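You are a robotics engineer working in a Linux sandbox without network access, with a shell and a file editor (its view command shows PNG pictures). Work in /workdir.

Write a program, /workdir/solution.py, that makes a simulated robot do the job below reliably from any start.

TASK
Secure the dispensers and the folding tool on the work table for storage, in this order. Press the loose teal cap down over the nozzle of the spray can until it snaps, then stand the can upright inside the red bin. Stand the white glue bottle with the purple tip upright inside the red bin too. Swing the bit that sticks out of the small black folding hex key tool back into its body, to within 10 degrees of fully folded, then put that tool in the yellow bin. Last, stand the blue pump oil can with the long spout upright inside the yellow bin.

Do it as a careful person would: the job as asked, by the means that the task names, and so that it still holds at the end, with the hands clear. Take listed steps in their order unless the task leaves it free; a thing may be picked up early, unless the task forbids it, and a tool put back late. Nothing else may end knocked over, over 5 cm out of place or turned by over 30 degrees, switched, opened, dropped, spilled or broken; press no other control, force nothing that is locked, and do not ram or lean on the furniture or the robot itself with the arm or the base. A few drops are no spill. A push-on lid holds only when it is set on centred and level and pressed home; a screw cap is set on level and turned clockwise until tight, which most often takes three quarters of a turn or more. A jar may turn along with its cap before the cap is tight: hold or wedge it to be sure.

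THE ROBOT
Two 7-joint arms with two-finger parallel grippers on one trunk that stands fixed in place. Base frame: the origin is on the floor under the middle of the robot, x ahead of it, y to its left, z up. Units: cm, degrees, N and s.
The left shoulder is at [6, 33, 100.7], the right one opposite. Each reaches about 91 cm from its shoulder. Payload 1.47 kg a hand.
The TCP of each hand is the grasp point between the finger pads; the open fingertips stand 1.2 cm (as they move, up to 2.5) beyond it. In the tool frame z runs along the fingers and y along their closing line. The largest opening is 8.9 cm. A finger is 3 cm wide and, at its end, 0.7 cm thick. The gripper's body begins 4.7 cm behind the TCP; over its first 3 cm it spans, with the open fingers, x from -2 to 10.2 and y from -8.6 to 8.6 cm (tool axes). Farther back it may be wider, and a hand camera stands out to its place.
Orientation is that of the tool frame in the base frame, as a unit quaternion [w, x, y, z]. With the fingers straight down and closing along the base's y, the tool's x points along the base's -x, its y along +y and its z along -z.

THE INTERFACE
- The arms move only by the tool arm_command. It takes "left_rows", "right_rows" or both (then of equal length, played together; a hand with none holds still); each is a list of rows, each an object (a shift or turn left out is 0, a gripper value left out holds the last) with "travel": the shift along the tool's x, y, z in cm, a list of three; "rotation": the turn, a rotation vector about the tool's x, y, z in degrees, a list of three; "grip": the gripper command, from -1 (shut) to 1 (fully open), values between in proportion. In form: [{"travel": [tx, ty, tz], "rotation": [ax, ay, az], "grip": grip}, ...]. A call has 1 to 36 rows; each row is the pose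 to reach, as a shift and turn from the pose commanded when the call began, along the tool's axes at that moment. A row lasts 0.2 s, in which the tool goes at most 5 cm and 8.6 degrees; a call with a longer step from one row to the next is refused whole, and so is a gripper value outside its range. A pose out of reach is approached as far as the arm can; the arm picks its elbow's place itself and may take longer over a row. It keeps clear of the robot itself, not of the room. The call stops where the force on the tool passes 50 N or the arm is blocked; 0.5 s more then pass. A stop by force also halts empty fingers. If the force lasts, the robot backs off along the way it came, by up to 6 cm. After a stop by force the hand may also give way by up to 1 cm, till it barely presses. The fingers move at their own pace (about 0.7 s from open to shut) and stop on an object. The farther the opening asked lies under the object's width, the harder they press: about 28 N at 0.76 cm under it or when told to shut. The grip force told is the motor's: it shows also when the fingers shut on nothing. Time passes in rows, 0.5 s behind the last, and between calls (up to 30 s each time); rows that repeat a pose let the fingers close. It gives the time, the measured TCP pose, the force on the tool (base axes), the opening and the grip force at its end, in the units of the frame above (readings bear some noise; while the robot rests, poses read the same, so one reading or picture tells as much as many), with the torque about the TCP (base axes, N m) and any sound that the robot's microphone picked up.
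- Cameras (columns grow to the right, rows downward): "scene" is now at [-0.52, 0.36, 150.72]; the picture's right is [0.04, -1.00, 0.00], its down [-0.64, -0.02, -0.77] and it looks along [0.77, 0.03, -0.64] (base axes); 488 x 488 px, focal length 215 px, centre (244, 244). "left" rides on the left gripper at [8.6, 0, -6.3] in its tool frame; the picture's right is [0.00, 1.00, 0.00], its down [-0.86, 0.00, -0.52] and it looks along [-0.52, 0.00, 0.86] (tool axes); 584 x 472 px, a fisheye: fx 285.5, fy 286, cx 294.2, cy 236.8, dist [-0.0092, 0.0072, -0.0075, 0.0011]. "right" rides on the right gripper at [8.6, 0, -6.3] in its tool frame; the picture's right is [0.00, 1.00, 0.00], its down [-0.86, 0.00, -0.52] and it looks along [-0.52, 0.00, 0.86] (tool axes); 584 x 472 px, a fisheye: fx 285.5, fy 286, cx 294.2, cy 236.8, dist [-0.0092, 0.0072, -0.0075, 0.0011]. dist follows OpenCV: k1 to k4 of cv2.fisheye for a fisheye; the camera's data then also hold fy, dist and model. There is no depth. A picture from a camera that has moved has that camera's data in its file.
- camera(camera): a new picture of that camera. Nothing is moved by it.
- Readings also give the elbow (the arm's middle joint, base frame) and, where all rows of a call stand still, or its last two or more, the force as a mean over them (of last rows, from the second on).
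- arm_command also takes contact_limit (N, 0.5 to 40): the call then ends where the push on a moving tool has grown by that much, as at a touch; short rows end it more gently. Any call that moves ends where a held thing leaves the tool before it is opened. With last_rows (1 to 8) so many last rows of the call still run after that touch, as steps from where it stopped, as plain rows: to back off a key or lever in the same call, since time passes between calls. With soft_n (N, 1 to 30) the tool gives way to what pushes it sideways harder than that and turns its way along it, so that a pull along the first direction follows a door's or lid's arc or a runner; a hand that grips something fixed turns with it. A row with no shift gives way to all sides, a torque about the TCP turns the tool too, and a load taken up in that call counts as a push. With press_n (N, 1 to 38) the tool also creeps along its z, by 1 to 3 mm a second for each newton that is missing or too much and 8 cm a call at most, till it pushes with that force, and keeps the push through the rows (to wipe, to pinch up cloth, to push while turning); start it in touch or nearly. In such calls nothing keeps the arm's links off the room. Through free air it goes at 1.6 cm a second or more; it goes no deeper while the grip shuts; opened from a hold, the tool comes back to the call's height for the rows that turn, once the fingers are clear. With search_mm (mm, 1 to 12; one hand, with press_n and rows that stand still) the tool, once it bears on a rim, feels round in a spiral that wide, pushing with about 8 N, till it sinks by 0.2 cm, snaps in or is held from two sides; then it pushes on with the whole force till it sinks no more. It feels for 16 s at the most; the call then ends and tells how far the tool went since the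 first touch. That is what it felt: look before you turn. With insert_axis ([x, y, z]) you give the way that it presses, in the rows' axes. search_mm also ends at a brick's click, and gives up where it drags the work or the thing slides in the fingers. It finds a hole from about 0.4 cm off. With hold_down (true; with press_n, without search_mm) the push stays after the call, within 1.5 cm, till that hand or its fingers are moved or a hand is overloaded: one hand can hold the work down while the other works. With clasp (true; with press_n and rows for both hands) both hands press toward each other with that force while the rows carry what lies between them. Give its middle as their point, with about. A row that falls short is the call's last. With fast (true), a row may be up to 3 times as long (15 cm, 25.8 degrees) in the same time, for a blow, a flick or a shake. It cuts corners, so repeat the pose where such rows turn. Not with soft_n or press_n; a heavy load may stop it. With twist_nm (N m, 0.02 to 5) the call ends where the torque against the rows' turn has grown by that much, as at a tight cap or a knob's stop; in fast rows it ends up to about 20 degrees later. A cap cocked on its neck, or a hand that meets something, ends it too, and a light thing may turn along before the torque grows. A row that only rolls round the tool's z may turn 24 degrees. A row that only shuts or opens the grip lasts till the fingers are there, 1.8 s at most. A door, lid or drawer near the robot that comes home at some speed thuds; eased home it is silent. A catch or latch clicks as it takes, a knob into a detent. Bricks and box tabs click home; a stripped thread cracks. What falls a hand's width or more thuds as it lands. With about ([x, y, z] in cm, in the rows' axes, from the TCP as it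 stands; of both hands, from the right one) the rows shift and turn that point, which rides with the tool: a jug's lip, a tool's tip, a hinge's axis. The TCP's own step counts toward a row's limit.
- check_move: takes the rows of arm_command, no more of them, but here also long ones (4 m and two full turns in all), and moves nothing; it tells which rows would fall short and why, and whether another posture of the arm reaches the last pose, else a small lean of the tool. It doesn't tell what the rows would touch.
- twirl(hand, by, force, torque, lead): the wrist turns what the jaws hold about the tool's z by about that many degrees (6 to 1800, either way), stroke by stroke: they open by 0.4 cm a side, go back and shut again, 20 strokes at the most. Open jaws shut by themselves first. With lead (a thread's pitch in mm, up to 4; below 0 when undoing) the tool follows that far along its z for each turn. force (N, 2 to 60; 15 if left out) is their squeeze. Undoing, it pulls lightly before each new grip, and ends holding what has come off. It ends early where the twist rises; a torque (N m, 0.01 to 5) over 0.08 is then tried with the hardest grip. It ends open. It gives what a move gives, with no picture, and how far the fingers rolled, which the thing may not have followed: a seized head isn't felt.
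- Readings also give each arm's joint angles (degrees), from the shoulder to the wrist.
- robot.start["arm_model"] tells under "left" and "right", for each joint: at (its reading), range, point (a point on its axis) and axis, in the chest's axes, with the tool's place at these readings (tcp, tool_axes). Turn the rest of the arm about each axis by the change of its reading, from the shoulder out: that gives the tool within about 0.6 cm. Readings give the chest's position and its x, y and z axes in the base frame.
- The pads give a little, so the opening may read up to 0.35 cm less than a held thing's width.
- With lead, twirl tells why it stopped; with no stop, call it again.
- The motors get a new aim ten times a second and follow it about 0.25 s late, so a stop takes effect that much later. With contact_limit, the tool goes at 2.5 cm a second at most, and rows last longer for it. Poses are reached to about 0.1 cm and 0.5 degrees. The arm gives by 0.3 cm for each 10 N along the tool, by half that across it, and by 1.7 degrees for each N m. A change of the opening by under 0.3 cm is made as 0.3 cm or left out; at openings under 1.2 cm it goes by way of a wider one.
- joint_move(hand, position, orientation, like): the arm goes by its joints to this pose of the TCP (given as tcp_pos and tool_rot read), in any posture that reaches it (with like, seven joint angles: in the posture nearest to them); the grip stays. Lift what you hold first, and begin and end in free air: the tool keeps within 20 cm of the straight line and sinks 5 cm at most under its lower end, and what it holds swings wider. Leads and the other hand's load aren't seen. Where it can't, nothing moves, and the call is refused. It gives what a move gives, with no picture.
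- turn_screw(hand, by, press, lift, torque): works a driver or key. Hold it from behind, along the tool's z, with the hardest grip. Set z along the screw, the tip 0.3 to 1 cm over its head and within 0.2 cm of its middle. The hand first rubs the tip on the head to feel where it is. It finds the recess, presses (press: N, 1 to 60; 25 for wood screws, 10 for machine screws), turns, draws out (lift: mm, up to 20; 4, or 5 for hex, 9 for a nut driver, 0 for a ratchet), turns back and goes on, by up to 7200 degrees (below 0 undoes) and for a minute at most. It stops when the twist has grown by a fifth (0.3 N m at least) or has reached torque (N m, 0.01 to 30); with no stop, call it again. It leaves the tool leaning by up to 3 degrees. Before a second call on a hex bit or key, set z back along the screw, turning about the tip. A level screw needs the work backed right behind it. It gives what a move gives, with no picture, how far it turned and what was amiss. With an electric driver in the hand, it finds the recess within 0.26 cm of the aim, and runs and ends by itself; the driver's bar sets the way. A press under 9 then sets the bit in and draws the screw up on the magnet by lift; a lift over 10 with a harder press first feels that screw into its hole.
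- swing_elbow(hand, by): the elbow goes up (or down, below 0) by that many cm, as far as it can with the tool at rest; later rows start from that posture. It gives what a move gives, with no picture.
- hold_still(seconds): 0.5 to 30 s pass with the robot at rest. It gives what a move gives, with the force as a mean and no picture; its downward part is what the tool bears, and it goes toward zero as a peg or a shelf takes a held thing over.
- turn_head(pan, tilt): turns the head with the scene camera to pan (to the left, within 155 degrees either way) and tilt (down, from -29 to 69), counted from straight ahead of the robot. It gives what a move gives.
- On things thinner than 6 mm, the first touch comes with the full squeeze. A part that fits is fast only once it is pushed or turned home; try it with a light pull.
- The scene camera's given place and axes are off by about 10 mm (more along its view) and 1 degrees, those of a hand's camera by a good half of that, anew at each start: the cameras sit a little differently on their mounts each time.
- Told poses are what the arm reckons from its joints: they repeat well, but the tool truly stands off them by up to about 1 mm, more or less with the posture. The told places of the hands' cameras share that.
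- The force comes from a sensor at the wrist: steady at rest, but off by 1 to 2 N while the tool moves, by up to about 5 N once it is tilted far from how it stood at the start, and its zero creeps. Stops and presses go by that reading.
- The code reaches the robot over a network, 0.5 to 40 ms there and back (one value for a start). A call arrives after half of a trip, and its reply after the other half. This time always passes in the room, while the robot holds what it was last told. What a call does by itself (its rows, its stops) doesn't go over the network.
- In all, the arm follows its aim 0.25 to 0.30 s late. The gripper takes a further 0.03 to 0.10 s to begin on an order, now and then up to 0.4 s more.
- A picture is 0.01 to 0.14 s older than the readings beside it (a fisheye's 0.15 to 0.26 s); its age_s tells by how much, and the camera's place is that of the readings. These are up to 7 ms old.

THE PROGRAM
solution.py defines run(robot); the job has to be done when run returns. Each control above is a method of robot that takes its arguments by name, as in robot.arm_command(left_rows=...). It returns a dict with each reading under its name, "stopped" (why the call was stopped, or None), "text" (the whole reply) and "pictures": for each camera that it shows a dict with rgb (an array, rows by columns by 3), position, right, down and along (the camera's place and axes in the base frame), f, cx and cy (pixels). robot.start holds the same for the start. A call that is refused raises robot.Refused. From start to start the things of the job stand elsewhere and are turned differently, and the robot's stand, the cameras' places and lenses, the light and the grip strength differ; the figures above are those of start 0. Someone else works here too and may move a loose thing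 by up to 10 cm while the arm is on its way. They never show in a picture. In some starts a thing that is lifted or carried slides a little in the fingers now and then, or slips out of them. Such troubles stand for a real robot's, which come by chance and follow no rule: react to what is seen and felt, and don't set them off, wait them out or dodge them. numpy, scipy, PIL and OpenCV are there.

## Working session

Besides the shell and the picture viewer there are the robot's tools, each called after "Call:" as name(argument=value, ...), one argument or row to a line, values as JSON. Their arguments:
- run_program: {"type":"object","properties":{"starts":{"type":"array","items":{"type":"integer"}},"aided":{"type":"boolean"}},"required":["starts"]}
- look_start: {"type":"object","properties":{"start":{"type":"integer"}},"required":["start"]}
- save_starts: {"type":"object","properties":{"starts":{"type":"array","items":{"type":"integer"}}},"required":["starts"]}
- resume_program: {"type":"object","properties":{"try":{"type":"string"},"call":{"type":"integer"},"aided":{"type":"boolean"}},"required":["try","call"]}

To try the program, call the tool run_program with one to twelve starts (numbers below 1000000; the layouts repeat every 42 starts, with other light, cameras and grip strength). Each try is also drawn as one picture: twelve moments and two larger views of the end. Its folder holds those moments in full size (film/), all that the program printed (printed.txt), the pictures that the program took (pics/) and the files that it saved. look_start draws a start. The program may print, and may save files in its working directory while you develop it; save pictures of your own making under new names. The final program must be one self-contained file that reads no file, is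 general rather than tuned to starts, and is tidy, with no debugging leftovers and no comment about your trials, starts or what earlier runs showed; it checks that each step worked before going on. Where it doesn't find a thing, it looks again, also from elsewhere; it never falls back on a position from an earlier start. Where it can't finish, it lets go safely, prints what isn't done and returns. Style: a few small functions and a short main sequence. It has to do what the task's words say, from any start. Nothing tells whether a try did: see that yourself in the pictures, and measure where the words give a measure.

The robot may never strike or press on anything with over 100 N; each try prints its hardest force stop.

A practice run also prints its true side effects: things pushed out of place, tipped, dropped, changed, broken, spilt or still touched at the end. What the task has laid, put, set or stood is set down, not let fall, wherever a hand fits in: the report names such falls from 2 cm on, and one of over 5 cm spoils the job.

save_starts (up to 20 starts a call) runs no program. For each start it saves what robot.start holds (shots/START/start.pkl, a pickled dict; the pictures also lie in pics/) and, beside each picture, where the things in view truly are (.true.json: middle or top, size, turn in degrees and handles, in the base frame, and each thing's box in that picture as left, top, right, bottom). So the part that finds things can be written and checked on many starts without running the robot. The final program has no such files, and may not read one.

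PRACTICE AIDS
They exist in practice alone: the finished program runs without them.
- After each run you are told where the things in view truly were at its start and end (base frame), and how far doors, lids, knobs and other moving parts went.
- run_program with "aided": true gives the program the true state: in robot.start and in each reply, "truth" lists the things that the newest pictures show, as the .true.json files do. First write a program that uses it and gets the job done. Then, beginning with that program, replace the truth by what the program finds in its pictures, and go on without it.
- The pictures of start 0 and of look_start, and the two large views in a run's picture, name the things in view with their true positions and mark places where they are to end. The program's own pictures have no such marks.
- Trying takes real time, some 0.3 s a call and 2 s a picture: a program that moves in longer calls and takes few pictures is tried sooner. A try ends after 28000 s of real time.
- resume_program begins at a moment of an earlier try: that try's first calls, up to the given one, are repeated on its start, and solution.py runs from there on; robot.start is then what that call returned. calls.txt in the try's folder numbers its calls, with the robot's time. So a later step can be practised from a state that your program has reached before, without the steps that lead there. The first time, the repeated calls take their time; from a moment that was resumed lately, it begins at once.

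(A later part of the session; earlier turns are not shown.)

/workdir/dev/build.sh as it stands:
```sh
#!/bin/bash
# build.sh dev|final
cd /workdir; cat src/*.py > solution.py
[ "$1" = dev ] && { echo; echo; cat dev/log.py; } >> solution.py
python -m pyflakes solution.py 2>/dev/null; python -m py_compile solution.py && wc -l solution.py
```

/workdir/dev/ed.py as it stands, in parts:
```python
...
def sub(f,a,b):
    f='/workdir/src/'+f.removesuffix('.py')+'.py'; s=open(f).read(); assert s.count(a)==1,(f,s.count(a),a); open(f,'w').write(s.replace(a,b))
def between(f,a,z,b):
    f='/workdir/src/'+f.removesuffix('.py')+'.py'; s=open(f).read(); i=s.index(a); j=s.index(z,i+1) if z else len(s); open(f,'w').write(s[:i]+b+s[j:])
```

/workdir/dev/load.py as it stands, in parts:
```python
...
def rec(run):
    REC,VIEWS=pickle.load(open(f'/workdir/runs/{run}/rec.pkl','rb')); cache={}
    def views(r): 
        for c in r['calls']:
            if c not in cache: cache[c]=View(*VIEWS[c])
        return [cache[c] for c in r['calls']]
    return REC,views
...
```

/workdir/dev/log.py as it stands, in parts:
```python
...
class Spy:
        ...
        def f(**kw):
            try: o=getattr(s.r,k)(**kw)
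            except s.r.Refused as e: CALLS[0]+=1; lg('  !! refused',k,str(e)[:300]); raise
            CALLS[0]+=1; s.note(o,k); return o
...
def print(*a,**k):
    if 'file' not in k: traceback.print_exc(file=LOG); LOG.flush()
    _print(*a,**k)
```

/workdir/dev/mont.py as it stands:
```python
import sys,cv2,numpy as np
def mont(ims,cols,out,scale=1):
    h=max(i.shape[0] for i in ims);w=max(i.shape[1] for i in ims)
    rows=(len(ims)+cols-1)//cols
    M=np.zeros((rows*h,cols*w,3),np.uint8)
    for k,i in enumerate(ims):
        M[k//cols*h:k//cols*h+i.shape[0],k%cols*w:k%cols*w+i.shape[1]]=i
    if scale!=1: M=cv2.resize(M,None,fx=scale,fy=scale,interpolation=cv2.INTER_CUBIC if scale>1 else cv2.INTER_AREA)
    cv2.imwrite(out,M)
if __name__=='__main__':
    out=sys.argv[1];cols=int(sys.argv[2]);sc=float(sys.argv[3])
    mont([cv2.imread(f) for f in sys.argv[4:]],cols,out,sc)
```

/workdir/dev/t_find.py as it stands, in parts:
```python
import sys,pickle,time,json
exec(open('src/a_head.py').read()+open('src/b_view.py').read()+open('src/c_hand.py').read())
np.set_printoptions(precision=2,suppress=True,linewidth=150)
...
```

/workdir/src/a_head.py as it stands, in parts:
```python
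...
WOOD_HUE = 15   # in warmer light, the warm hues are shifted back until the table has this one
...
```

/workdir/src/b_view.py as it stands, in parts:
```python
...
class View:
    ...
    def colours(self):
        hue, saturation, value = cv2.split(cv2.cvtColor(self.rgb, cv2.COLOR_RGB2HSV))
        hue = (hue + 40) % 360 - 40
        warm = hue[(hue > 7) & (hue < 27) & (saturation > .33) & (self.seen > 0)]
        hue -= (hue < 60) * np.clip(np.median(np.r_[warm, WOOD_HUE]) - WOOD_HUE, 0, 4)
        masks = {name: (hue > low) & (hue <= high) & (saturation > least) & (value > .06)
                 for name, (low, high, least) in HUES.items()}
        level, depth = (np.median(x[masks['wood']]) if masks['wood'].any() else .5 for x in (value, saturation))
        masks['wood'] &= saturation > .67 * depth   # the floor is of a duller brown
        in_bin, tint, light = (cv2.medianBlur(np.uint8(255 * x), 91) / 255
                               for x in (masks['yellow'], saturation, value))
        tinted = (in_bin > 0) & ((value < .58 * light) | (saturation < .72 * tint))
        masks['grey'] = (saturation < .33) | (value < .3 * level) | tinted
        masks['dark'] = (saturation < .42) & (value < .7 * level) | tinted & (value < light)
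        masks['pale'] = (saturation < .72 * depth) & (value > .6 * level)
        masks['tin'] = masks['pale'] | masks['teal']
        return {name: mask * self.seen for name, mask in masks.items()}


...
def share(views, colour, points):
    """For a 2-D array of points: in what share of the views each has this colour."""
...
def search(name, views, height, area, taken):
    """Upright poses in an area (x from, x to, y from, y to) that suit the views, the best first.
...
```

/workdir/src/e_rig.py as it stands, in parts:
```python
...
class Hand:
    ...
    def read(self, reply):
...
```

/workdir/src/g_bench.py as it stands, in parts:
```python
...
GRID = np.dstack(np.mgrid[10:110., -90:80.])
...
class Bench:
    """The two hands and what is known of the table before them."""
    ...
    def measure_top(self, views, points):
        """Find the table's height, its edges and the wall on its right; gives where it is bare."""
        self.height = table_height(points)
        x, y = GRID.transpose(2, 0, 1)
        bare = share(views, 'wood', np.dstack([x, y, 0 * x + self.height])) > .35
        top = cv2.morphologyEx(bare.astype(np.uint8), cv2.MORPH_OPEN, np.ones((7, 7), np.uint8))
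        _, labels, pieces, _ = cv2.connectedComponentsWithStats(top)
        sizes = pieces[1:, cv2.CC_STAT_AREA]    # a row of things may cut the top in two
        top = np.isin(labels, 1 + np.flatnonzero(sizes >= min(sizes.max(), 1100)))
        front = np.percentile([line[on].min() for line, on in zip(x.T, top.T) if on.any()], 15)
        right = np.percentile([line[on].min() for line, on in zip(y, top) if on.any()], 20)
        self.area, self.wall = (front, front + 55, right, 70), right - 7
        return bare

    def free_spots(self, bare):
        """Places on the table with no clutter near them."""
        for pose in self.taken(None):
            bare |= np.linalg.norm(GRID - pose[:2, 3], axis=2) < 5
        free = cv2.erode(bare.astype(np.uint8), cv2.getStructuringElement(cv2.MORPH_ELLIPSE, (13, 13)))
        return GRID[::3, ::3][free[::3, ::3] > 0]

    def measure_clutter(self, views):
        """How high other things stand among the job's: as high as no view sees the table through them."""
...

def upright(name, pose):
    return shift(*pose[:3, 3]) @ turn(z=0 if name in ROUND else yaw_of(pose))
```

```bash
cd /workdir && cat > /tmp/t.py <<'E'
exec(open('/workdir/dev/load.py').read())
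import re
for d in sorted(glob.glob('/workdir/runs/04[378]*/'))[::2]:
    run=d.split('/')[-2]
    REC,views=rec(run); r=REC[0]; V=views(r)
    m=re.search(r'height (\S+) area \[(.*?)\] free (\d+)',open(d+'log.txt').read())
    if not m: continue
    b=Bench.__new__(Bench); b.things={x['name']:x['pose'] for x in REC[:7]}
    o=[]
    for new in (1,0):
        if not new:
            for v in V:
                hue,s,val=cv2.split(cv2.cvtColor(v.rgb,cv2.COLOR_RGB2HSV)); hue=(hue+40)%360-40
                warm=hue[(hue>7)&(hue<27)&(s>.33)&(v.seen>0)]; hue-=(hue<60)*np.clip(np.median(np.r_[warm,WOOD_HUE])-WOOD_HUE,0,4)
                v.masks['wood']=((hue>7)&(hue<=27)&(s>.33)&(val>.06))*v.seen
        bare=b.measure_top(V,np.tile([0,0,r['height']],(5,1))); f=b.free_spots(bare); c=b.measure_clutter(V)
        near=(GRID[...,0]<b.area[0]+30)
        o.append(f'{b.area[0]:.0f}/{b.area[2]:.0f} free {len(f)} near {((f[:,0]<b.area[0]+30)&(abs(f[:,1]-10)<35)).sum()} clutter {c[near].sum()}')
    print(run,' | '.join(o))
E
python3 /tmp/t.py; dev/build.sh dev
```

```text
043_start100 45/-71 free 294 near 50 clutter 2518 | 45/-75 free 318 near 61 clutter 2350
043_start102 36/-61 free 257 near 39 clutter 4157 | 36/-61 free 259 near 39 clutter 3989
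043_start93 46/-67 free 253 near 43 clutter 3200 | 46/-69 free 276 near 48 clutter 2595
043_start95 51/-72 free 285 near 42 clutter 4411 | 51/-74 free 290 near 42 clutter 3981
043_start97 30/-67 free 326 near 55 clutter 2529 | 30/-71 free 336 near 55 clutter 2287
043_start99 50/-71 free 321 near 67 clutter 3290 | 49/-71 free 342 near 60 clutter 2675
047_start104 45/-62 free 312 near 78 clutter 1951 | 45/-63 free 338 near 78 clutter 1822
047_start106 50/-66 free 278 near 65 clutter 2288 | 50/-67 free 300 near 69 clutter 1978
047_start108 51/-73 free 285 near 58 clutter 2770 | 51/-76 free 301 near 64 clutter 2529
047_start110 56/-61 free 195 near 35 clutter 3610 | 56/-63 free 204 near 37 clutter 3340
047_start112 45/-60 free 245 near 73 clutter 3286 | 45/-60 free 273 near 73 clutter 3025
048_start110 56/-61 free 193 near 34 clutter 3651 | 55/-63 free 213 near 44 clutter 2829
048_start115 50/-67 free 257 near 41 clutter 2735 | 50/-70 free 280 near 49 clutter 2515
048_start127 51/-72 free 313 near 69 clutter 6478 | 46/-75 free 318 near 59 clutter 3143
048_start129 50/-69 free 267 near 55 clutter 3011 | 50/-71 free 281 near 57 clutter 2758
048_start131 50/-67 free 270 near 53 clutter 2761 | 50/-67 free 288 near 53 clutter 2563
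1807 solution.py
```

```bash
cd /workdir && cat > /tmp/e.py <<'E'
exec(open('/workdir/dev/ed.py').read())
sub('b_view.py',"""        masks['wood'] &= saturation > .67 * depth   # the floor is of a duller brown
""","""        masks['rich wood'] = masks['wood'] & (saturation > .67 * depth)     # the floor is a duller brown
""")
between('g_bench.py',"        bare = share(views, 'wood', np.dstack([x, y, 0 * x + self.height])) > .35","        self.area, self.wall =","""        rich, bare = (share(views, tint, np.dstack([x, y, 0 * x + self.height])) > .35
                      for tint in ('rich wood', 'wood'))
        front = np.percentile([line[on].min() for line, on in zip(x.T, expanse(rich).T) if on.any()], 15)
        bare &= x >= front - 1
        right = np.percentile([line[on].min() for line, on in zip(y, expanse(bare)) if on.any()], 20)
""")
sub('g_bench.py',"""def upright(name, pose):""","""def expanse(mask):
    \"\"\"The large pieces of a mask over GRID; a row of things may cut the table's top in two.\"\"\"
    solid = cv2.morphologyEx(mask.astype(np.uint8), cv2.MORPH_OPEN, np.ones((7, 7), np.uint8))
    _, labels, pieces, _ = cv2.connectedComponentsWithStats(solid)
    sizes = pieces[1:, cv2.CC_STAT_AREA]
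    return np.isin(labels, 1 + np.flatnonzero(sizes >= min(sizes.max(), 1100)))


def upright(name, pose):""")
E
python3 /tmp/e.py; sed -n '/def measure_top/,/return bare/p' src/g_bench.py; cat > /tmp/t.py <<'E'
exec(open('/workdir/dev/load.py').read())
import re
L={}
for d in sorted(glob.glob('/workdir/runs/0[34]*/rec.pkl')):
    run=d.split('/')[-2]
    try: REC,views=rec(run)
    except Exception: continue
    if not REC or len(REC[0]['calls'])!=10 or REC[0].get('fallen'): continue
    r=REC[0]; V=views(r)
    b=Bench.__new__(Bench); b.measure_top(V,np.tile([0,0,r['height']],(5,1)))
    L.setdefault(int(run.split('start')[1].split('_')[0])%42,[]).append(f"{b.area[0]:.0f}/{b.area[2]:.0f}({r['area'][0]:.0f}/{r['area'][2]:.0f})")
for k in sorted(L): print(k,*L[k])
E
python3 /tmp/t.py
```

```text
    def measure_top(self, views, points):
        """Find the table's height, its edges and the wall on its right; gives where it is bare."""
        self.height = table_height(points)
        x, y = GRID.transpose(2, 0, 1)
        rich, bare = (share(views, tint, np.dstack([x, y, 0 * x + self.height])) > .35
                      for tint in ('rich wood', 'wood'))
        front = np.percentile([line[on].min() for line, on in zip(x.T, expanse(rich).T) if on.any()], 15)
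        bare &= x >= front - 1
        right = np.percentile([line[on].min() for line, on in zip(y, expanse(bare)) if on.any()], 20)
        self.area, self.wall = (front, front + 55, right, 70), right - 7
        return bare
0 55/-75(55/-75) 55/-76(55/-76) 55/-76(55/-76) 55/-75(55/-75)
1 46/-76(46/-76) 46/-75(46/-75) 51/-74(50/-74) 51/-74(51/-73) 51/-76(51/-76) 51/-75(46/-75)
2 51/-67(50/-68) 50/-71(50/-71) 50/-71(50/-71) 51/-68(50/-68)
3 50/-71(50/-71) 50/-71(47/-71) 50/-65(50/-65) 50/-71(50/-71)
4 51/-64(50/-64) 50/-61(50/-61) 50/-66(49/-66)
5 50/-66(50/-66) 50/-66(50/-66) 50/-71(50/-71) 50/-71(50/-71) 50/-67(50/-67)
6 30/-56(30/-57) 30/-56(30/-56) 31/-56(31/-56) 30/-62(30/-62) 31/-55(31/0)
7 56/-71(55/-71) 55/-71(55/-71) 55/-66(55/-66)
8 56/-71(55/-71) 55/-71(55/-71)
9 46/-66(46/-66) 45/-71(45/-71) 46/-69(46/-69)
10 55/-75(55/-75) 55/-76(55/-76) 56/-74(56/-74)
11 50/-77(50/-76) 50/-77(50/-77) 51/-74(51/-74)
12 50/-71(50/-71) 51/-7(51/-7) 50/-67(50/-67) 50/-71(50/-71)
13 30/-69(30/-69) 30/-67(30/-67) 30/-71(30/-71)
14 50/-71(50/-71) 50/-65(50/-65) 50/-69(50/-69)
15 50/-68(50/-68) 50/-71(49/-71)
16 45/-74(45/-74) 45/-78(44/-78) 45/-75(45/-75)
17 26/-62(26/-62) 26/-65(26/-65) 26/-64(25/-64)
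18 35/-66(35/-66) 35/-66(35/-63) 35/-66(35/-66) 36/-61(36/-61)
19 40/-56(40/-56) 40/-56(40/-56) 40/-57(40/-57) 40/-55(40/-55)
20 45/-62(45/-62) 45/-62(45/-62) 45/-63(45/-63)
21 55/-71(55/-71) 56/-66(55/-66) 56/-67(55/-67) 55/-71(55/-71)
22 50/-69(50/-69) 50/-67(50/-67)
23 50/-66(50/-66) 50/-67(50/-67)
24 50/-76(50/-76) 51/-76(51/-76)
25 50/-76(50/-76) 50/-75(50/-75) 50/-76(49/-76)
26 55/-65(55/-65) 55/-65(55/-65) 55/-62(55/-62) 56/-60(55/-60) 56/-63(56/-63) 56/-63(55/-63)
27 26/-66(26/-66) 26/-63(26/-63)
28 45/-66(45/-66) 45/-66(45/-66) 45/-66(45/-66) 45/-60(45/-60)
29 46/-66(45/-66) 45/-71(45/-71)
30 26/-60(26/-60) 26/-59(26/-59) 25/-60(25/-60)
31 50/-71(50/-71) 50/-70(50/-70)
```

```bash
cd /workdir && dev/build.sh dev
```

```text
1813 solution.py
```

Call:
run_program(
  starts=[114,132,133,134,135,136,137,138,139,140],
  aided=true,
)

```text
start 114: the program ran to its end; ended at 1172 s after 776 calls; force stops 0; side effects: folding hex key tool was let fall 4 cm into its place; picture: runs/049_start114/film.png
truly, at the start (base frame, cm): contact cleaner can middle [43.3, 27.3, 79.6], turned 119.0 degrees; parts bin top [35.9, -3.7, 71.9], turned 119.0 degrees; glue bottle middle [37.5, -21.2, 80.2], turned 141.0 degrees; fold-out cross-head bit middle [34.6, 15.1, 72.5], turned to 178.0 degrees (shut 0.0, open 180.0); folding hex key tool middle [39.7, 16.6, 72.6], turned 109.0 degrees; parts bin middle [36.2, 51.3, 77.7], turned -99.0 degrees; oil can middle [56.5, -52.1, 80.9], turned 1.0 degrees; parts bin top [36.2, 51.3, 71.9], turned -99.0 degrees; parts bin middle [35.9, -3.7, 77.7], turned 119.0 degrees; lid middle [32.0, 28.0, 73.8], turned 90.0 degrees; spare nozzle wheel middle [27.7, -5.8, 72.4], turned 119.0 degrees; spare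 nozzle wheel middle [31.0, -10.3, 72.4], turned 119.0 degrees
truly, at the end (base frame, cm): contact cleaner can middle [41.7, -0.9, 80.0], turned 118.0 degrees; parts bin top [35.9, -3.7, 71.9], turned 119.0 degrees; glue bottle middle [35.2, -6.7, 80.6], turned 119.0 degrees; fold-out cross-head bit middle [51.3, 28.2, 72.5], turned to -0.0 degrees (shut 0.0, open 180.0); folding hex key tool middle [50.7, 29.4, 72.6], turned 17.0 degrees; parts bin middle [36.2, 51.3, 77.7], turned -99.0 degrees; oil can middle [56.5, -52.1, 80.9], turned 1.0 degrees; parts bin top [36.2, 51.3, 71.9], turned -99.0 degrees; grey fan plug middle [30.0, -67.5, 93.0], turned -180.0 degrees; fan cord middle [50.8, -54.2, 74.9]; four millimetre hex key middle [49.2, 31.2, 72.6], turned to 4.9 degrees (shut 0.0, open 180.0); five millimetre hex key middle [49.8, 31.3, 72.6], turned to 6.0 degrees (shut 0.0, open 180.0); six millimetre hex key middle [50.7, 31.6, 72.6], turned to 6.3 degrees (shut 0.0, open 180.0); two millimetre hex key middle [50.5, 27.1, 72.6], turned to 2.8 degrees (shut 0.0, open 180.0); three millimetre hex key middle [52.2, 27.7, 72.7], turned to 7.4 degrees (shut 0.0, open 180.0)
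truly, parts that move: fold-out cross-head bit turns from 0 (shut) to 180 (open) degrees: 178 at the start, -0 to 178 on the way, -0 at the end; six millimetre hex key turns from 0 (shut) to 180 (open) degrees: 0 at the start, 0 to 6.8 on the way, 6.3 at the end; five millimetre hex key turns from 0 (shut) to 180 (open) degrees: 0 at the start, 0 to 6.5 on the way, 6 at the end; hand vacuum switch turns from -11 (shut) to 11 (open) degrees: -11 at the start, -11 to -11 on the way, -11 at the end; fan rotor turns from 0 (shut) to 360 (open) degrees: -0 at the start, -0 to -0 on the way, -0 at the end; four millimetre hex key turns from 0 (shut) to 180 (open) degrees: 0 at the start, 0 to 6.8 on the way, 4.9 at the end; three millimetre hex key turns from 0 (shut) to 180 (open) degrees: 0 at the start, 0 to 8 on the way, 7.4 at the end; two millimetre hex key turns from 0 (shut) to 180 (open) degrees: 0 at the start, 0 to 8 on the way, 2.8 at the end
Stopped: the tool could not be folded and put in the yellow bin. Not done: folding the tool and putting it in the yellow bin; standing the oil can in the yellow bin

start 132: the program ran to its end; ended at 458 s after 295 calls; force stops 0; side effects: none; picture: runs/049_start132/film.png
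truly, at the start (base frame, cm): contact cleaner can middle [51.8, 28.3, 79.6], turned -17.0 degrees; parts bin top [43.3, -1.3, 71.9], turned 86.0 degrees; glue bottle middle [40.4, -18.7, 80.2], turned 150.0 degrees; fold-out cross-head bit middle [40.9, 19.3, 72.5], turned to 178.0 degrees (shut 0.0, open 180.0); folding hex key tool middle [46.1, 18.6, 72.6], turned 84.0 degrees; parts bin middle [39.4, 52.5, 77.7], turned 103.0 degrees; oil can middle [60.8, -45.0, 80.8], turned -175.0 degrees; parts bin top [39.4, 52.5, 71.9], turned 103.0 degrees; parts bin middle [43.3, -1.3, 77.7], turned 86.0 degrees; lid middle [37.0, 33.0, 73.8], turned 90.0 degrees; spare nozzle wheel middle [35.3, 1.2, 72.4], turned 86.0 degrees; spare nozzle wheel middle [35.6, -4.3, 72.4], turned 86.0 degrees; hand vacuum cord middle [62.6, -2.5, 72.1]; five millimetre hex key middle [48.1, 18.1, 72.7], turned to 0.0 degrees (shut 0.0, open 180.0); two millimetre hex key middle [43.9, 17.9, 72.6], turned to 0.0 degrees (shut 0.0, open 180.0); six millimetre hex key middle [48.2, 19.0, 72.7], turned to 0.0 degrees (shut 0.0, open 180.0)
truly, at the end (base frame, cm): contact cleaner can middle [49.4, -1.8, 80.0], turned -20.0 degrees; glue bottle middle [41.5, -3.3, 80.6], turned 147.0 degrees; fold-out cross-head bit middle [44.3, 53.3, 73.1], turned to 0.4 degrees (shut 0.0, open 180.0); folding hex key tool middle [44.4, 51.9, 73.0], turned 13.0 degrees; parts bin middle [39.4, 52.5, 77.7], turned 103.0 degrees; oil can middle [38.8, 50.7, 81.2], turned 157.0 degrees; parts bin top [39.4, 52.5, 71.9], turned 103.0 degrees; grey fan plug middle [35.0, -62.5, 93.0], turned 180.0 degrees; four millimetre hex key middle [43.9, 49.7, 73.0], turned to 0.2 degrees (shut 0.0, open 180.0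); five millimetre hex key middle [44.6, 49.8, 73.0], turned to 0.2 degrees (shut 0.0, open 180.0); six millimetre hex key middle [45.4, 50.0, 73.0], turned to 0.2 degrees (shut 0.0, open 180.0); two millimetre hex key middle [43.0, 53.8, 73.1], turned to 0.2 degrees (shut 0.0, open 180.0); three millimetre hex key middle [44.8, 54.2, 73.1], turned to 0.2 degrees (shut 0.0, open 180.0); fan cord middle [55.8, -49.3, 74.9]
truly, parts that move: fold-out cross-head bit turns from 0 (shut) to 180 (open) degrees: 178 at the start, -0 to 178 on the way, 0.4 at the end; five millimetre hex key turns from 0 (shut) to 180 (open) degrees: 0 at the start, 0 to 0.2 on the way, 0.2 at the end; two millimetre hex key turns from 0 (shut) to 180 (open) degrees: 0 at the start, 0 to 0.2 on the way, 0.2 at the end; six millimetre hex key turns from 0 (shut) to 180 (open) degrees: 0 at the start, 0 to 0.2 on the way, 0.2 at the end; hand vacuum switch turns from -11 (shut) to 11 (open) degrees: -11 at the start, -11 to -11 on the way, -11 at the end; fan rotor turns from 0 (shut) to 360 (open) degrees: -0 at the start, -0 to -0 on the way, -0 at the end; four millimetre hex key turns from 0 (shut) to 180 (open) degrees: 0 at the start, 0 to 0.2 on the way, 0.2 at the end; three millimetre hex key turns from 0 (shut) to 180 (open) degrees: 0 at the start, 0 to 0.2 on the way, 0.2 at the end

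start 133: the program ran to its end; ended at 1117 s after 684 calls; force stops 0; side effects: none; picture: runs/049_start133/film.png
truly, at the start (base frame, cm): contact cleaner can middle [59.6, 13.7, 79.6], turned 171.0 degrees; glue bottle middle [60.6, -30.5, 80.2], turned -170.0 degrees; folding hex key tool middle [71.2, 19.6, 72.6], turned 171.0 degrees; parts bin middle [64.9, 40.4, 77.7], turned 175.0 degrees; oil can middle [84.5, -46.5, 80.8], turned -166.0 degrees; lid middle [62.0, 23.0, 73.8], turned 90.0 degrees; parts bin middle [64.8, -9.0, 77.7], turned -175.0 degrees
truly, at the end (base frame, cm): contact cleaner can middle [64.0, -2.8, 80.0], turned 148.0 degrees; parts bin top [64.8, -9.0, 71.9], turned -175.0 degrees; glue bottle middle [64.8, -10.7, 80.6], turned -131.0 degrees; folding hex key tool middle [63.9, 45.2, 73.0], turned -95.0 degrees; parts bin middle [64.9, 40.4, 77.7], turned 175.0 degrees; oil can middle [67.0, 38.8, 81.2], turned -143.0 degrees
truly, parts that move: fold-out cross-head bit turns from 0 (shut) to 180 (open) degrees: 178 at the start, -0 to 178 on the way, 0.1 at the end; six millimetre hex key turns from 0 (shut) to 180 (open) degrees: 0 at the start, 0 to 17.2 on the way, 6.2 at the end; five millimetre hex key turns from 0 (shut) to 180 (open) degrees: 0 at the start, 0 to 15.7 on the way, 5.3 at the end; four millimetre hex key turns from 0 (shut) to 180 (open) degrees: 0 at the start, 0 to 19.8 on the way, 12.8 at the end; three millimetre hex key turns from 0 (shut) to 180 (open) degrees: 0 at the start, 0 to 19.8 on the way, 19.8 at the end; two millimetre hex key turns from 0 (shut) to 180 (open) degrees: 0 at the start, 0 to 19.9 on the way, 19.9 at the end; hand vacuum switch turns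 from -11 (shut) to 11 (open) degrees: -11 at the start, -11 to -11 on the way, -11 at the end; dust cup release button slides from 0 (shut) to 3 (open) mm: -0 at the start, -0 to -0 on the way, -0 at the end

start 134: the program ran to its end; ended at 1032 s after 595 calls; force stops 0; side effects: none; picture: runs/049_start134/film.png
truly, at the start (base frame, cm): contact cleaner can middle [59.8, 9.8, 79.6], turned -176.0 degrees; parts bin top [65.1, -12.9, 71.9], turned -88.0 degrees; glue bottle middle [68.3, -27.4, 80.2], turned 155.0 degrees; folding hex key tool middle [69.6, 14.6, 72.6], turned 166.0 degrees; parts bin middle [67.4, 42.2, 77.7], turned -149.0 degrees; oil can middle [64.3, -56.5, 80.8], turned -104.0 degrees; parts bin middle [65.1, -12.9, 77.7], turned -88.0 degrees; lid middle [62.0, 23.0, 73.8], turned 90.0 degrees; spare nozzle wheel middle [72.5, -9.1, 72.4], turned -88.0 degrees; spare nozzle wheel middle [73.4, -14.6, 72.4], turned -88.0 degrees
truly, at the end (base frame, cm): contact cleaner can middle [59.0, -13.3, 80.0], turned -177.0 degrees; glue bottle middle [66.8, -12.8, 80.6], turned 166.0 degrees; fold-out cross-head bit middle [62.5, 45.6, 73.1], turned to 0.2 degrees (shut 0.0, open 180.0); folding hex key tool middle [63.5, 46.4, 73.0], turned 136.0 degrees; parts bin middle [67.4, 42.2, 77.7], turned -149.0 degrees; oil can middle [64.3, -56.5, 80.8], turned -104.0 degrees; parts bin top [67.4, 42.2, 71.9], turned -149.0 degrees; grey fan plug middle [60.0, -72.5, 93.0], turned 180.0 degrees; lid middle [59.0, -13.3, 87.2], turned 88.0 degrees
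truly, parts that move: fold-out cross-head bit turns from 0 (shut) to 180 (open) degrees: 178 at the start, -0 to 178 on the way, 0.2 at the end; six millimetre hex key turns from 0 (shut) to 180 (open) degrees: 0 at the start, 0 to 0.1 on the way, 0.1 at the end; five millimetre hex key turns from 0 (shut) to 180 (open) degrees: 0 at the start, 0 to 0.1 on the way, 0.1 at the end; three millimetre hex key turns from 0 (shut) to 180 (open) degrees: 0 at the start, 0 to 0.1 on the way, 0.1 at the end; two millimetre hex key turns from 0 (shut) to 180 (open) degrees: 0 at the start, 0 to 0.1 on the way, 0.1 at the end; four millimetre hex key turns from 0 (shut) to 180 (open) degrees: 0 at the start, 0 to 0.1 on the way, 0.1 at the end; hand vacuum switch turns from -11 (shut) to 11 (open) degrees: -11 at the start, -11 to -11 on the way, -11 at the end; fan rotor turns from 0 (shut) to 360 (open) degrees: -0 at the start, -0 to -0 on the way, -0 at the end
Stopped: the oil can could not be put in the yellow bin. Not done: standing the oil can in the yellow bin

start 135: the program ran to its end; ended at 460 s after 297 calls; force stops 0; side effects: none; picture: runs/049_start135/film.png
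truly, at the start (base frame, cm): contact cleaner can middle [51.4, 12.7, 79.6], turned -137.0 degrees; glue bottle middle [59.7, -26.9, 80.2], turned -22.0 degrees; folding hex key tool middle [65.7, 17.4, 72.6], turned 167.0 degrees; parts bin middle [56.2, 45.2, 77.7], turned 0.0 degrees; oil can middle [58.2, -52.8, 80.8], turned 71.0 degrees; parts bin top [56.2, 45.2, 71.9], turned 0.0 degrees; parts bin middle [58.0, -10.0, 77.7], turned 180.0 degrees
truly, at the end (base frame, cm): contact cleaner can middle [57.7, -3.6, 80.0], turned -138.0 degrees; parts bin top [58.0, -10.0, 71.9], turned 180.0 degrees; glue bottle middle [57.8, -11.7, 80.6], turned -16.0 degrees; fold-out cross-head bit middle [56.4, 41.0, 73.1], turned to 0.1 degrees (shut 0.0, open 180.0); folding hex key tool middle [57.8, 40.8, 73.0], turned 90.0 degrees; parts bin middle [56.2, 45.2, 77.7], turned 0.0 degrees; oil can middle [54.8, 46.3, 81.2], turned 54.0 degrees; grey fan plug middle [50.0, -72.5, 93.0], turned 180.0 degrees
truly, parts that move: fold-out cross-head bit turns from 0 (shut) to 180 (open) degrees: 178 at the start, -0 to 178 on the way, 0.1 at the end; six millimetre hex key turns from 0 (shut) to 180 (open) degrees: 0 at the start, 0 to 0.1 on the way, 0.1 at the end; five millimetre hex key turns from 0 (shut) to 180 (open) degrees: 0 at the start, 0 to 0.1 on the way, 0.1 at the end; hand vacuum switch turns from -11 (shut) to 11 (open) degrees: -11 at the start, -11 to -11 on the way, -11 at the end; three millimetre hex key turns from 0 (shut) to 180 (open) degrees: 0 at the start, 0 to 0.1 on the way, 0.1 at the end; two millimetre hex key turns from 0 (shut) to 180 (open) degrees: 0 at the start, 0 to 0.1 on the way, 0.1 at the end; dust cup release button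 slides from 0 (shut) to 3 (open) mm: -0 at the start, -0 to -0 on the way, -0 at the end; fan rotor turns from 0 (shut) to 360 (open) degrees: -0 at the start, -0 to -0 on the way, -0 at the end

start 136: the program ran to its end; ended at 458 s after 292 calls; force stops 0; side effects: none; picture: runs/049_start136/film.png
truly, at the start (base frame, cm): contact cleaner can middle [60.2, 6.7, 79.6], turned 130.0 degrees; parts bin top [65.2, -8.8, 71.9], turned 82.0 degrees; glue bottle middle [58.9, -36.7, 80.2], turned 79.0 degrees; folding hex key tool middle [71.9, 18.1, 72.6], turned -45.0 degrees; parts bin middle [64.1, 38.6, 77.7], turned -33.0 degrees; oil can middle [74.0, -32.8, 80.8], turned 100.0 degrees; parts bin top [64.1, 38.6, 71.9], turned -33.0 degrees; lid middle [62.0, 18.0, 73.8], turned 90.0 degrees
truly, at the end (base frame, cm): contact cleaner can middle [71.6, -9.8, 80.0], turned 132.0 degrees; glue bottle middle [63.0, -8.7, 80.6], turned 68.0 degrees; folding hex key tool middle [60.8, 34.8, 73.0], turned -168.0 degrees; parts bin middle [64.1, 38.6, 77.7], turned -33.0 degrees; oil can middle [69.3, 42.8, 81.2], turned -171.0 degrees; parts bin top [64.1, 38.6, 71.9], turned -33.0 degrees
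truly, parts that move: fold-out cross-head bit turns from 0 (shut) to 180 (open) degrees: 178 at the start, -0 to 178 on the way, 0.1 at the end; six millimetre hex key turns from 0 (shut) to 180 (open) degrees: 0 at the start, 0 to 0.1 on the way, 0.1 at the end; five millimetre hex key turns from 0 (shut) to 180 (open) degrees: 0 at the start, 0 to 0.1 on the way, 0.1 at the end; four millimetre hex key turns from 0 (shut) to 180 (open) degrees: 0 at the start, 0 to 0.1 on the way, 0.1 at the end; three millimetre hex key turns from 0 (shut) to 180 (open) degrees: 0 at the start, 0 to 0.1 on the way, 0.1 at the end; two millimetre hex key turns from 0 (shut) to 180 (open) degrees: 0 at the start, 0 to 0.1 on the way, 0.1 at the end; hand vacuum switch turns from -11 (shut) to 11 (open) degrees: -11 at the start, -11 to -11 on the way, -11 at the end; dust cup release button slides from 0 (shut) to 3 (open) mm: -0 at the start, -0 to -0 on the way, -0 at the end

start 137: the program ran to its end; ended at 490 s after 304 calls; force stops 0; side effects: none; picture: runs/049_start137/film.png
truly, at the start (base frame, cm): contact cleaner can middle [53.2, 5.8, 79.6], turned 14.0 degrees; parts bin top [62.3, -10.6, 71.9], turned 101.0 degrees; glue bottle middle [54.2, -33.3, 80.2], turned -119.0 degrees; folding hex key tool middle [69.1, 5.5, 72.6], turned -135.0 degrees; parts bin middle [63.5, 39.4, 77.7], turned -33.0 degrees; oil can middle [56.4, -61.1, 80.8], turned -66.0 degrees; parts bin top [63.5, 39.4, 71.9], turned -33.0 degrees
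truly, at the end (base frame, cm): contact cleaner can middle [68.3, -9.4, 80.0], turned 14.0 degrees; glue bottle middle [59.6, -9.2, 80.6], turned -108.0 degrees; fold-out cross-head bit middle [60.7, 35.6, 73.1], turned to 0.4 degrees (shut 0.0, open 180.0); folding hex key tool middle [59.7, 36.5, 73.0], turned -123.0 degrees; parts bin middle [63.5, 39.4, 77.7], turned -33.0 degrees; oil can middle [62.5, 41.8, 81.2], turned 9.0 degrees; parts bin top [63.5, 39.4, 71.9], turned -33.0 degrees; grey fan plug middle [55.0, -77.5, 93.0], turned 180.0 degrees
truly, parts that move: fold-out cross-head bit turns from 0 (shut) to 180 (open) degrees: 178 at the start, -0 to 178 on the way, 0.4 at the end; six millimetre hex key turns from 0 (shut) to 180 (open) degrees: 0 at the start, 0 to 0.1 on the way, 0.1 at the end; five millimetre hex key turns from 0 (shut) to 180 (open) degrees: 0 at the start, 0 to 0.1 on the way, 0.1 at the end; four millimetre hex key turns from 0 (shut) to 180 (open) degrees: 0 at the start, 0 to 0.1 on the way, 0.1 at the end; two millimetre hex key turns from 0 (shut) to 180 (open) degrees: 0 at the start, 0 to 0.1 on the way, 0.1 at the end; hand vacuum switch turns from -11 (shut) to 11 (open) degrees: -11 at the start, -11 to -11 on the way, -11 at the end; fan rotor turns from 0 (shut) to 360 (open) degrees: -0 at the start, -0 to -0 on the way, -0 at the end; dust cup release button slides from 0 (shut) to 3 (open) mm: -0 at the start, -0 to -0 on the way, -0 at the end

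start 138: the program ran to its end; ended at 573 s after 355 calls; force stops 0; side effects: none; picture: runs/049_start138/film.png
truly, at the start (base frame, cm): contact cleaner can middle [54.4, 14.5, 79.6], turned -79.0 degrees; parts bin top [62.7, -13.8, 71.9], turned -95.0 degrees; glue bottle middle [56.7, -31.9, 80.2], turned 138.0 degrees; folding hex key tool middle [68.1, 11.5, 72.6], turned 52.0 degrees; parts bin middle [62.4, 41.4, 77.7], turned 86.0 degrees; oil can middle [60.1, -55.8, 80.8], turned -44.0 degrees; parts bin top [62.4, 41.4, 71.9], turned 86.0 degrees
truly, at the end (base frame, cm): contact cleaner can middle [56.7, -13.1, 80.0], turned -85.0 degrees; glue bottle middle [65.4, -14.1, 80.6], turned 99.0 degrees; fold-out cross-head bit middle [66.6, 37.9, 73.1], turned to 0.1 degrees (shut 0.0, open 180.0); folding hex key tool middle [66.9, 39.2, 73.0], turned 177.0 degrees; parts bin middle [62.4, 41.4, 77.7], turned 86.0 degrees; oil can middle [56.5, 43.8, 81.2], turned -51.0 degrees; parts bin top [62.4, 41.4, 71.9], turned 86.0 degrees; grey fan plug middle [55.0, -72.5, 93.0], turned -180.0 degrees; lid middle [56.7, -13.1, 87.2], turned 83.0 degrees
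truly, parts that move: fold-out cross-head bit turns from 0 (shut) to 180 (open) degrees: 178 at the start, -0 to 178 on the way, 0.1 at the end; five millimetre hex key turns from 0 (shut) to 180 (open) degrees: 0 at the start, 0 to 6.5 on the way, 6.5 at the end; six millimetre hex key turns from 0 (shut) to 180 (open) degrees: 0 at the start, 0 to 8.4 on the way, 8.4 at the end; four millimetre hex key turns from 0 (shut) to 180 (open) degrees: 0 at the start, 0 to 8.7 on the way, 8.7 at the end; three millimetre hex key turns from 0 (shut) to 180 (open) degrees: 0 at the start, 0 to 7.8 on the way, 7.8 at the end; fan rotor turns from 0 (shut) to 360 (open) degrees: -0 at the start, -0 to -0 on the way, -0 at the end; hand vacuum switch turns from -11 (shut) to 11 (open) degrees: -11 at the start, -11 to -11 on the way, -11 at the end; two millimetre hex key turns from 0 (shut) to 180 (open) degrees: 0 at the start, 0 to 6.9 on the way, 6.9 at the end

start 139: the program ran to its end; ended at 492 s after 318 calls; force stops 0; side effects: none; picture: runs/049_start139/film.png
truly, at the start (base frame, cm): contact cleaner can middle [40.5, 8.0, 79.6], turned -41.0 degrees; parts bin top [41.1, -10.9, 71.9], turned -105.0 degrees; glue bottle middle [48.0, -28.2, 80.2], turned 142.0 degrees; fold-out cross-head bit middle [45.9, 24.5, 72.5], turned to 178.0 degrees (shut 0.0, open 180.0); folding hex key tool middle [47.5, 19.5, 72.6], turned 20.0 degrees; parts bin middle [42.5, 43.1, 77.7], turned 34.0 degrees; oil can middle [57.7, -52.7, 80.8], turned -38.0 degrees; parts bin top [42.5, 43.1, 71.9], turned 34.0 degrees; lid middle [37.0, 23.0, 73.8], turned 90.0 degrees; parts bin middle [41.1, -10.9, 77.7], turned -105.0 degrees
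truly, at the end (base frame, cm): contact cleaner can middle [35.3, -9.4, 80.0], turned -36.0 degrees; glue bottle middle [43.2, -9.3, 80.6], turned 165.0 degrees; fold-out cross-head bit middle [45.4, 38.5, 73.1], turned to 0.1 degrees (shut 0.0, open 180.0); folding hex key tool middle [45.9, 39.8, 73.0], turned 169.0 degrees; parts bin middle [42.5, 43.1, 77.7], turned 34.0 degrees; oil can middle [37.3, 47.0, 81.2], turned -8.0 degrees; parts bin top [42.5, 43.1, 71.9], turned 34.0 degrees; grey fan plug middle [35.0, -72.5, 93.0], turned 180.0 degrees; six millimetre hex key middle [45.7, 41.9, 73.0], turned to 3.6 degrees (shut 0.0, open 180.0); five millimetre hex key middle [46.6, 41.8, 73.0], turned to 1.3 degrees (shut 0.0, open 180.0); four millimetre hex key middle [47.2, 41.6, 73.0], turned to 0.1 degrees (shut 0.0, open 180.0); lid middle [35.3, -9.4, 87.2], turned 95.0 degrees
truly, parts that move: fold-out cross-head bit turns from 0 (shut) to 180 (open) degrees: 178 at the start, -0 to 178 on the way, 0.1 at the end; six millimetre hex key turns from 0 (shut) to 180 (open) degrees: 0 at the start, 0 to 3.6 on the way, 3.6 at the end; hand vacuum switch turns from -11 (shut) to 11 (open) degrees: -11 at the start, -11 to -11 on the way, -11 at the end; fan rotor turns from 0 (shut) to 360 (open) degrees: -0 at the start, -0 to -0 on the way, -0 at the end; five millimetre hex key turns from 0 (shut) to 180 (open) degrees: 0 at the start, 0 to 1.3 on the way, 1.3 at the end; four millimetre hex key turns from 0 (shut) to 180 (open) degrees: 0 at the start, 0 to 0.1 on the way, 0.1 at the end; two millimetre hex key turns from 0 (shut) to 180 (open) degrees: 0 at the start, 0 to 0.1 on the way, 0.1 at the end; three millimetre hex key turns from 0 (shut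) to 180 (open) degrees: 0 at the start, 0 to 2.6 on the way, 2.6 at the end

start 140: the program ran to its end; ended at 356 s after 257 calls; force stops 0; side effects: multitool on the floor; picture: runs/049_start140/film.png
truly, at the start (base frame, cm): contact cleaner can middle [66.9, 20.7, 79.6], turned -5.0 degrees; parts bin top [61.2, -8.8, 71.9], turned 117.0 degrees; glue bottle middle [60.5, -27.3, 80.2], turned -165.0 degrees; folding hex key tool middle [72.3, 10.3, 72.6], turned 10.0 degrees; parts bin middle [65.9, 43.9, 77.7], turned 16.0 degrees; oil can middle [78.6, -57.7, 80.8], turned 66.0 degrees; lid middle [57.0, 23.0, 73.8], turned 90.0 degrees; parts bin middle [61.2, -8.8, 77.7], turned 117.0 degrees
truly, at the end (base frame, cm): contact cleaner can middle [66.7, -5.8, 80.0], turned -2.0 degrees; parts bin top [61.2, -8.8, 71.9], turned 117.0 degrees; glue bottle middle [59.5, -9.6, 80.6], turned 177.0 degrees; parts bin middle [65.9, 43.9, 77.7], turned 16.0 degrees; oil can middle [78.6, -57.7, 80.8], turned 66.0 degrees; grey fan plug middle [55.0, -72.5, 93.0], turned 180.0 degrees
truly, parts that move: fold-out cross-head bit turns from 0 (shut) to 180 (open) degrees: 178 at the start, -0 to 178 on the way, 11.5 at the end; five millimetre hex key turns from 0 (shut) to 180 (open) degrees: 0 at the start, 0 to 2.5 on the way, 2.5 at the end; six millimetre hex key turns from 0 (shut) to 180 (open) degrees: 0 at the start, 0 to 1.8 on the way, 1.8 at the end; four millimetre hex key turns from 0 (shut) to 180 (open) degrees: 0 at the start, 0 to 3.4 on the way, 3.4 at the end; two millimetre hex key turns from 0 (shut) to 180 (open) degrees: 0 at the start, 0 to 1.8 on the way, 1.8 at the end; fan rotor turns from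 0 (shut) to 360 (open) degrees: -0 at the start, -0 to -0 on the way, -0 at the end; hand vacuum switch turns from -11 (shut) to 11 (open) degrees: -11 at the start, -11 to -11 on the way, -11 at the end; three millimetre hex key turns from 0 (shut) to 180 (open) degrees: 0 at the start, 0 to 2.9 on the way, 2.9 at the end
Stopped: the tool cannot be found. Not done: folding the tool and putting it in the yellow bin; standing the oil can in the yellow bin
```

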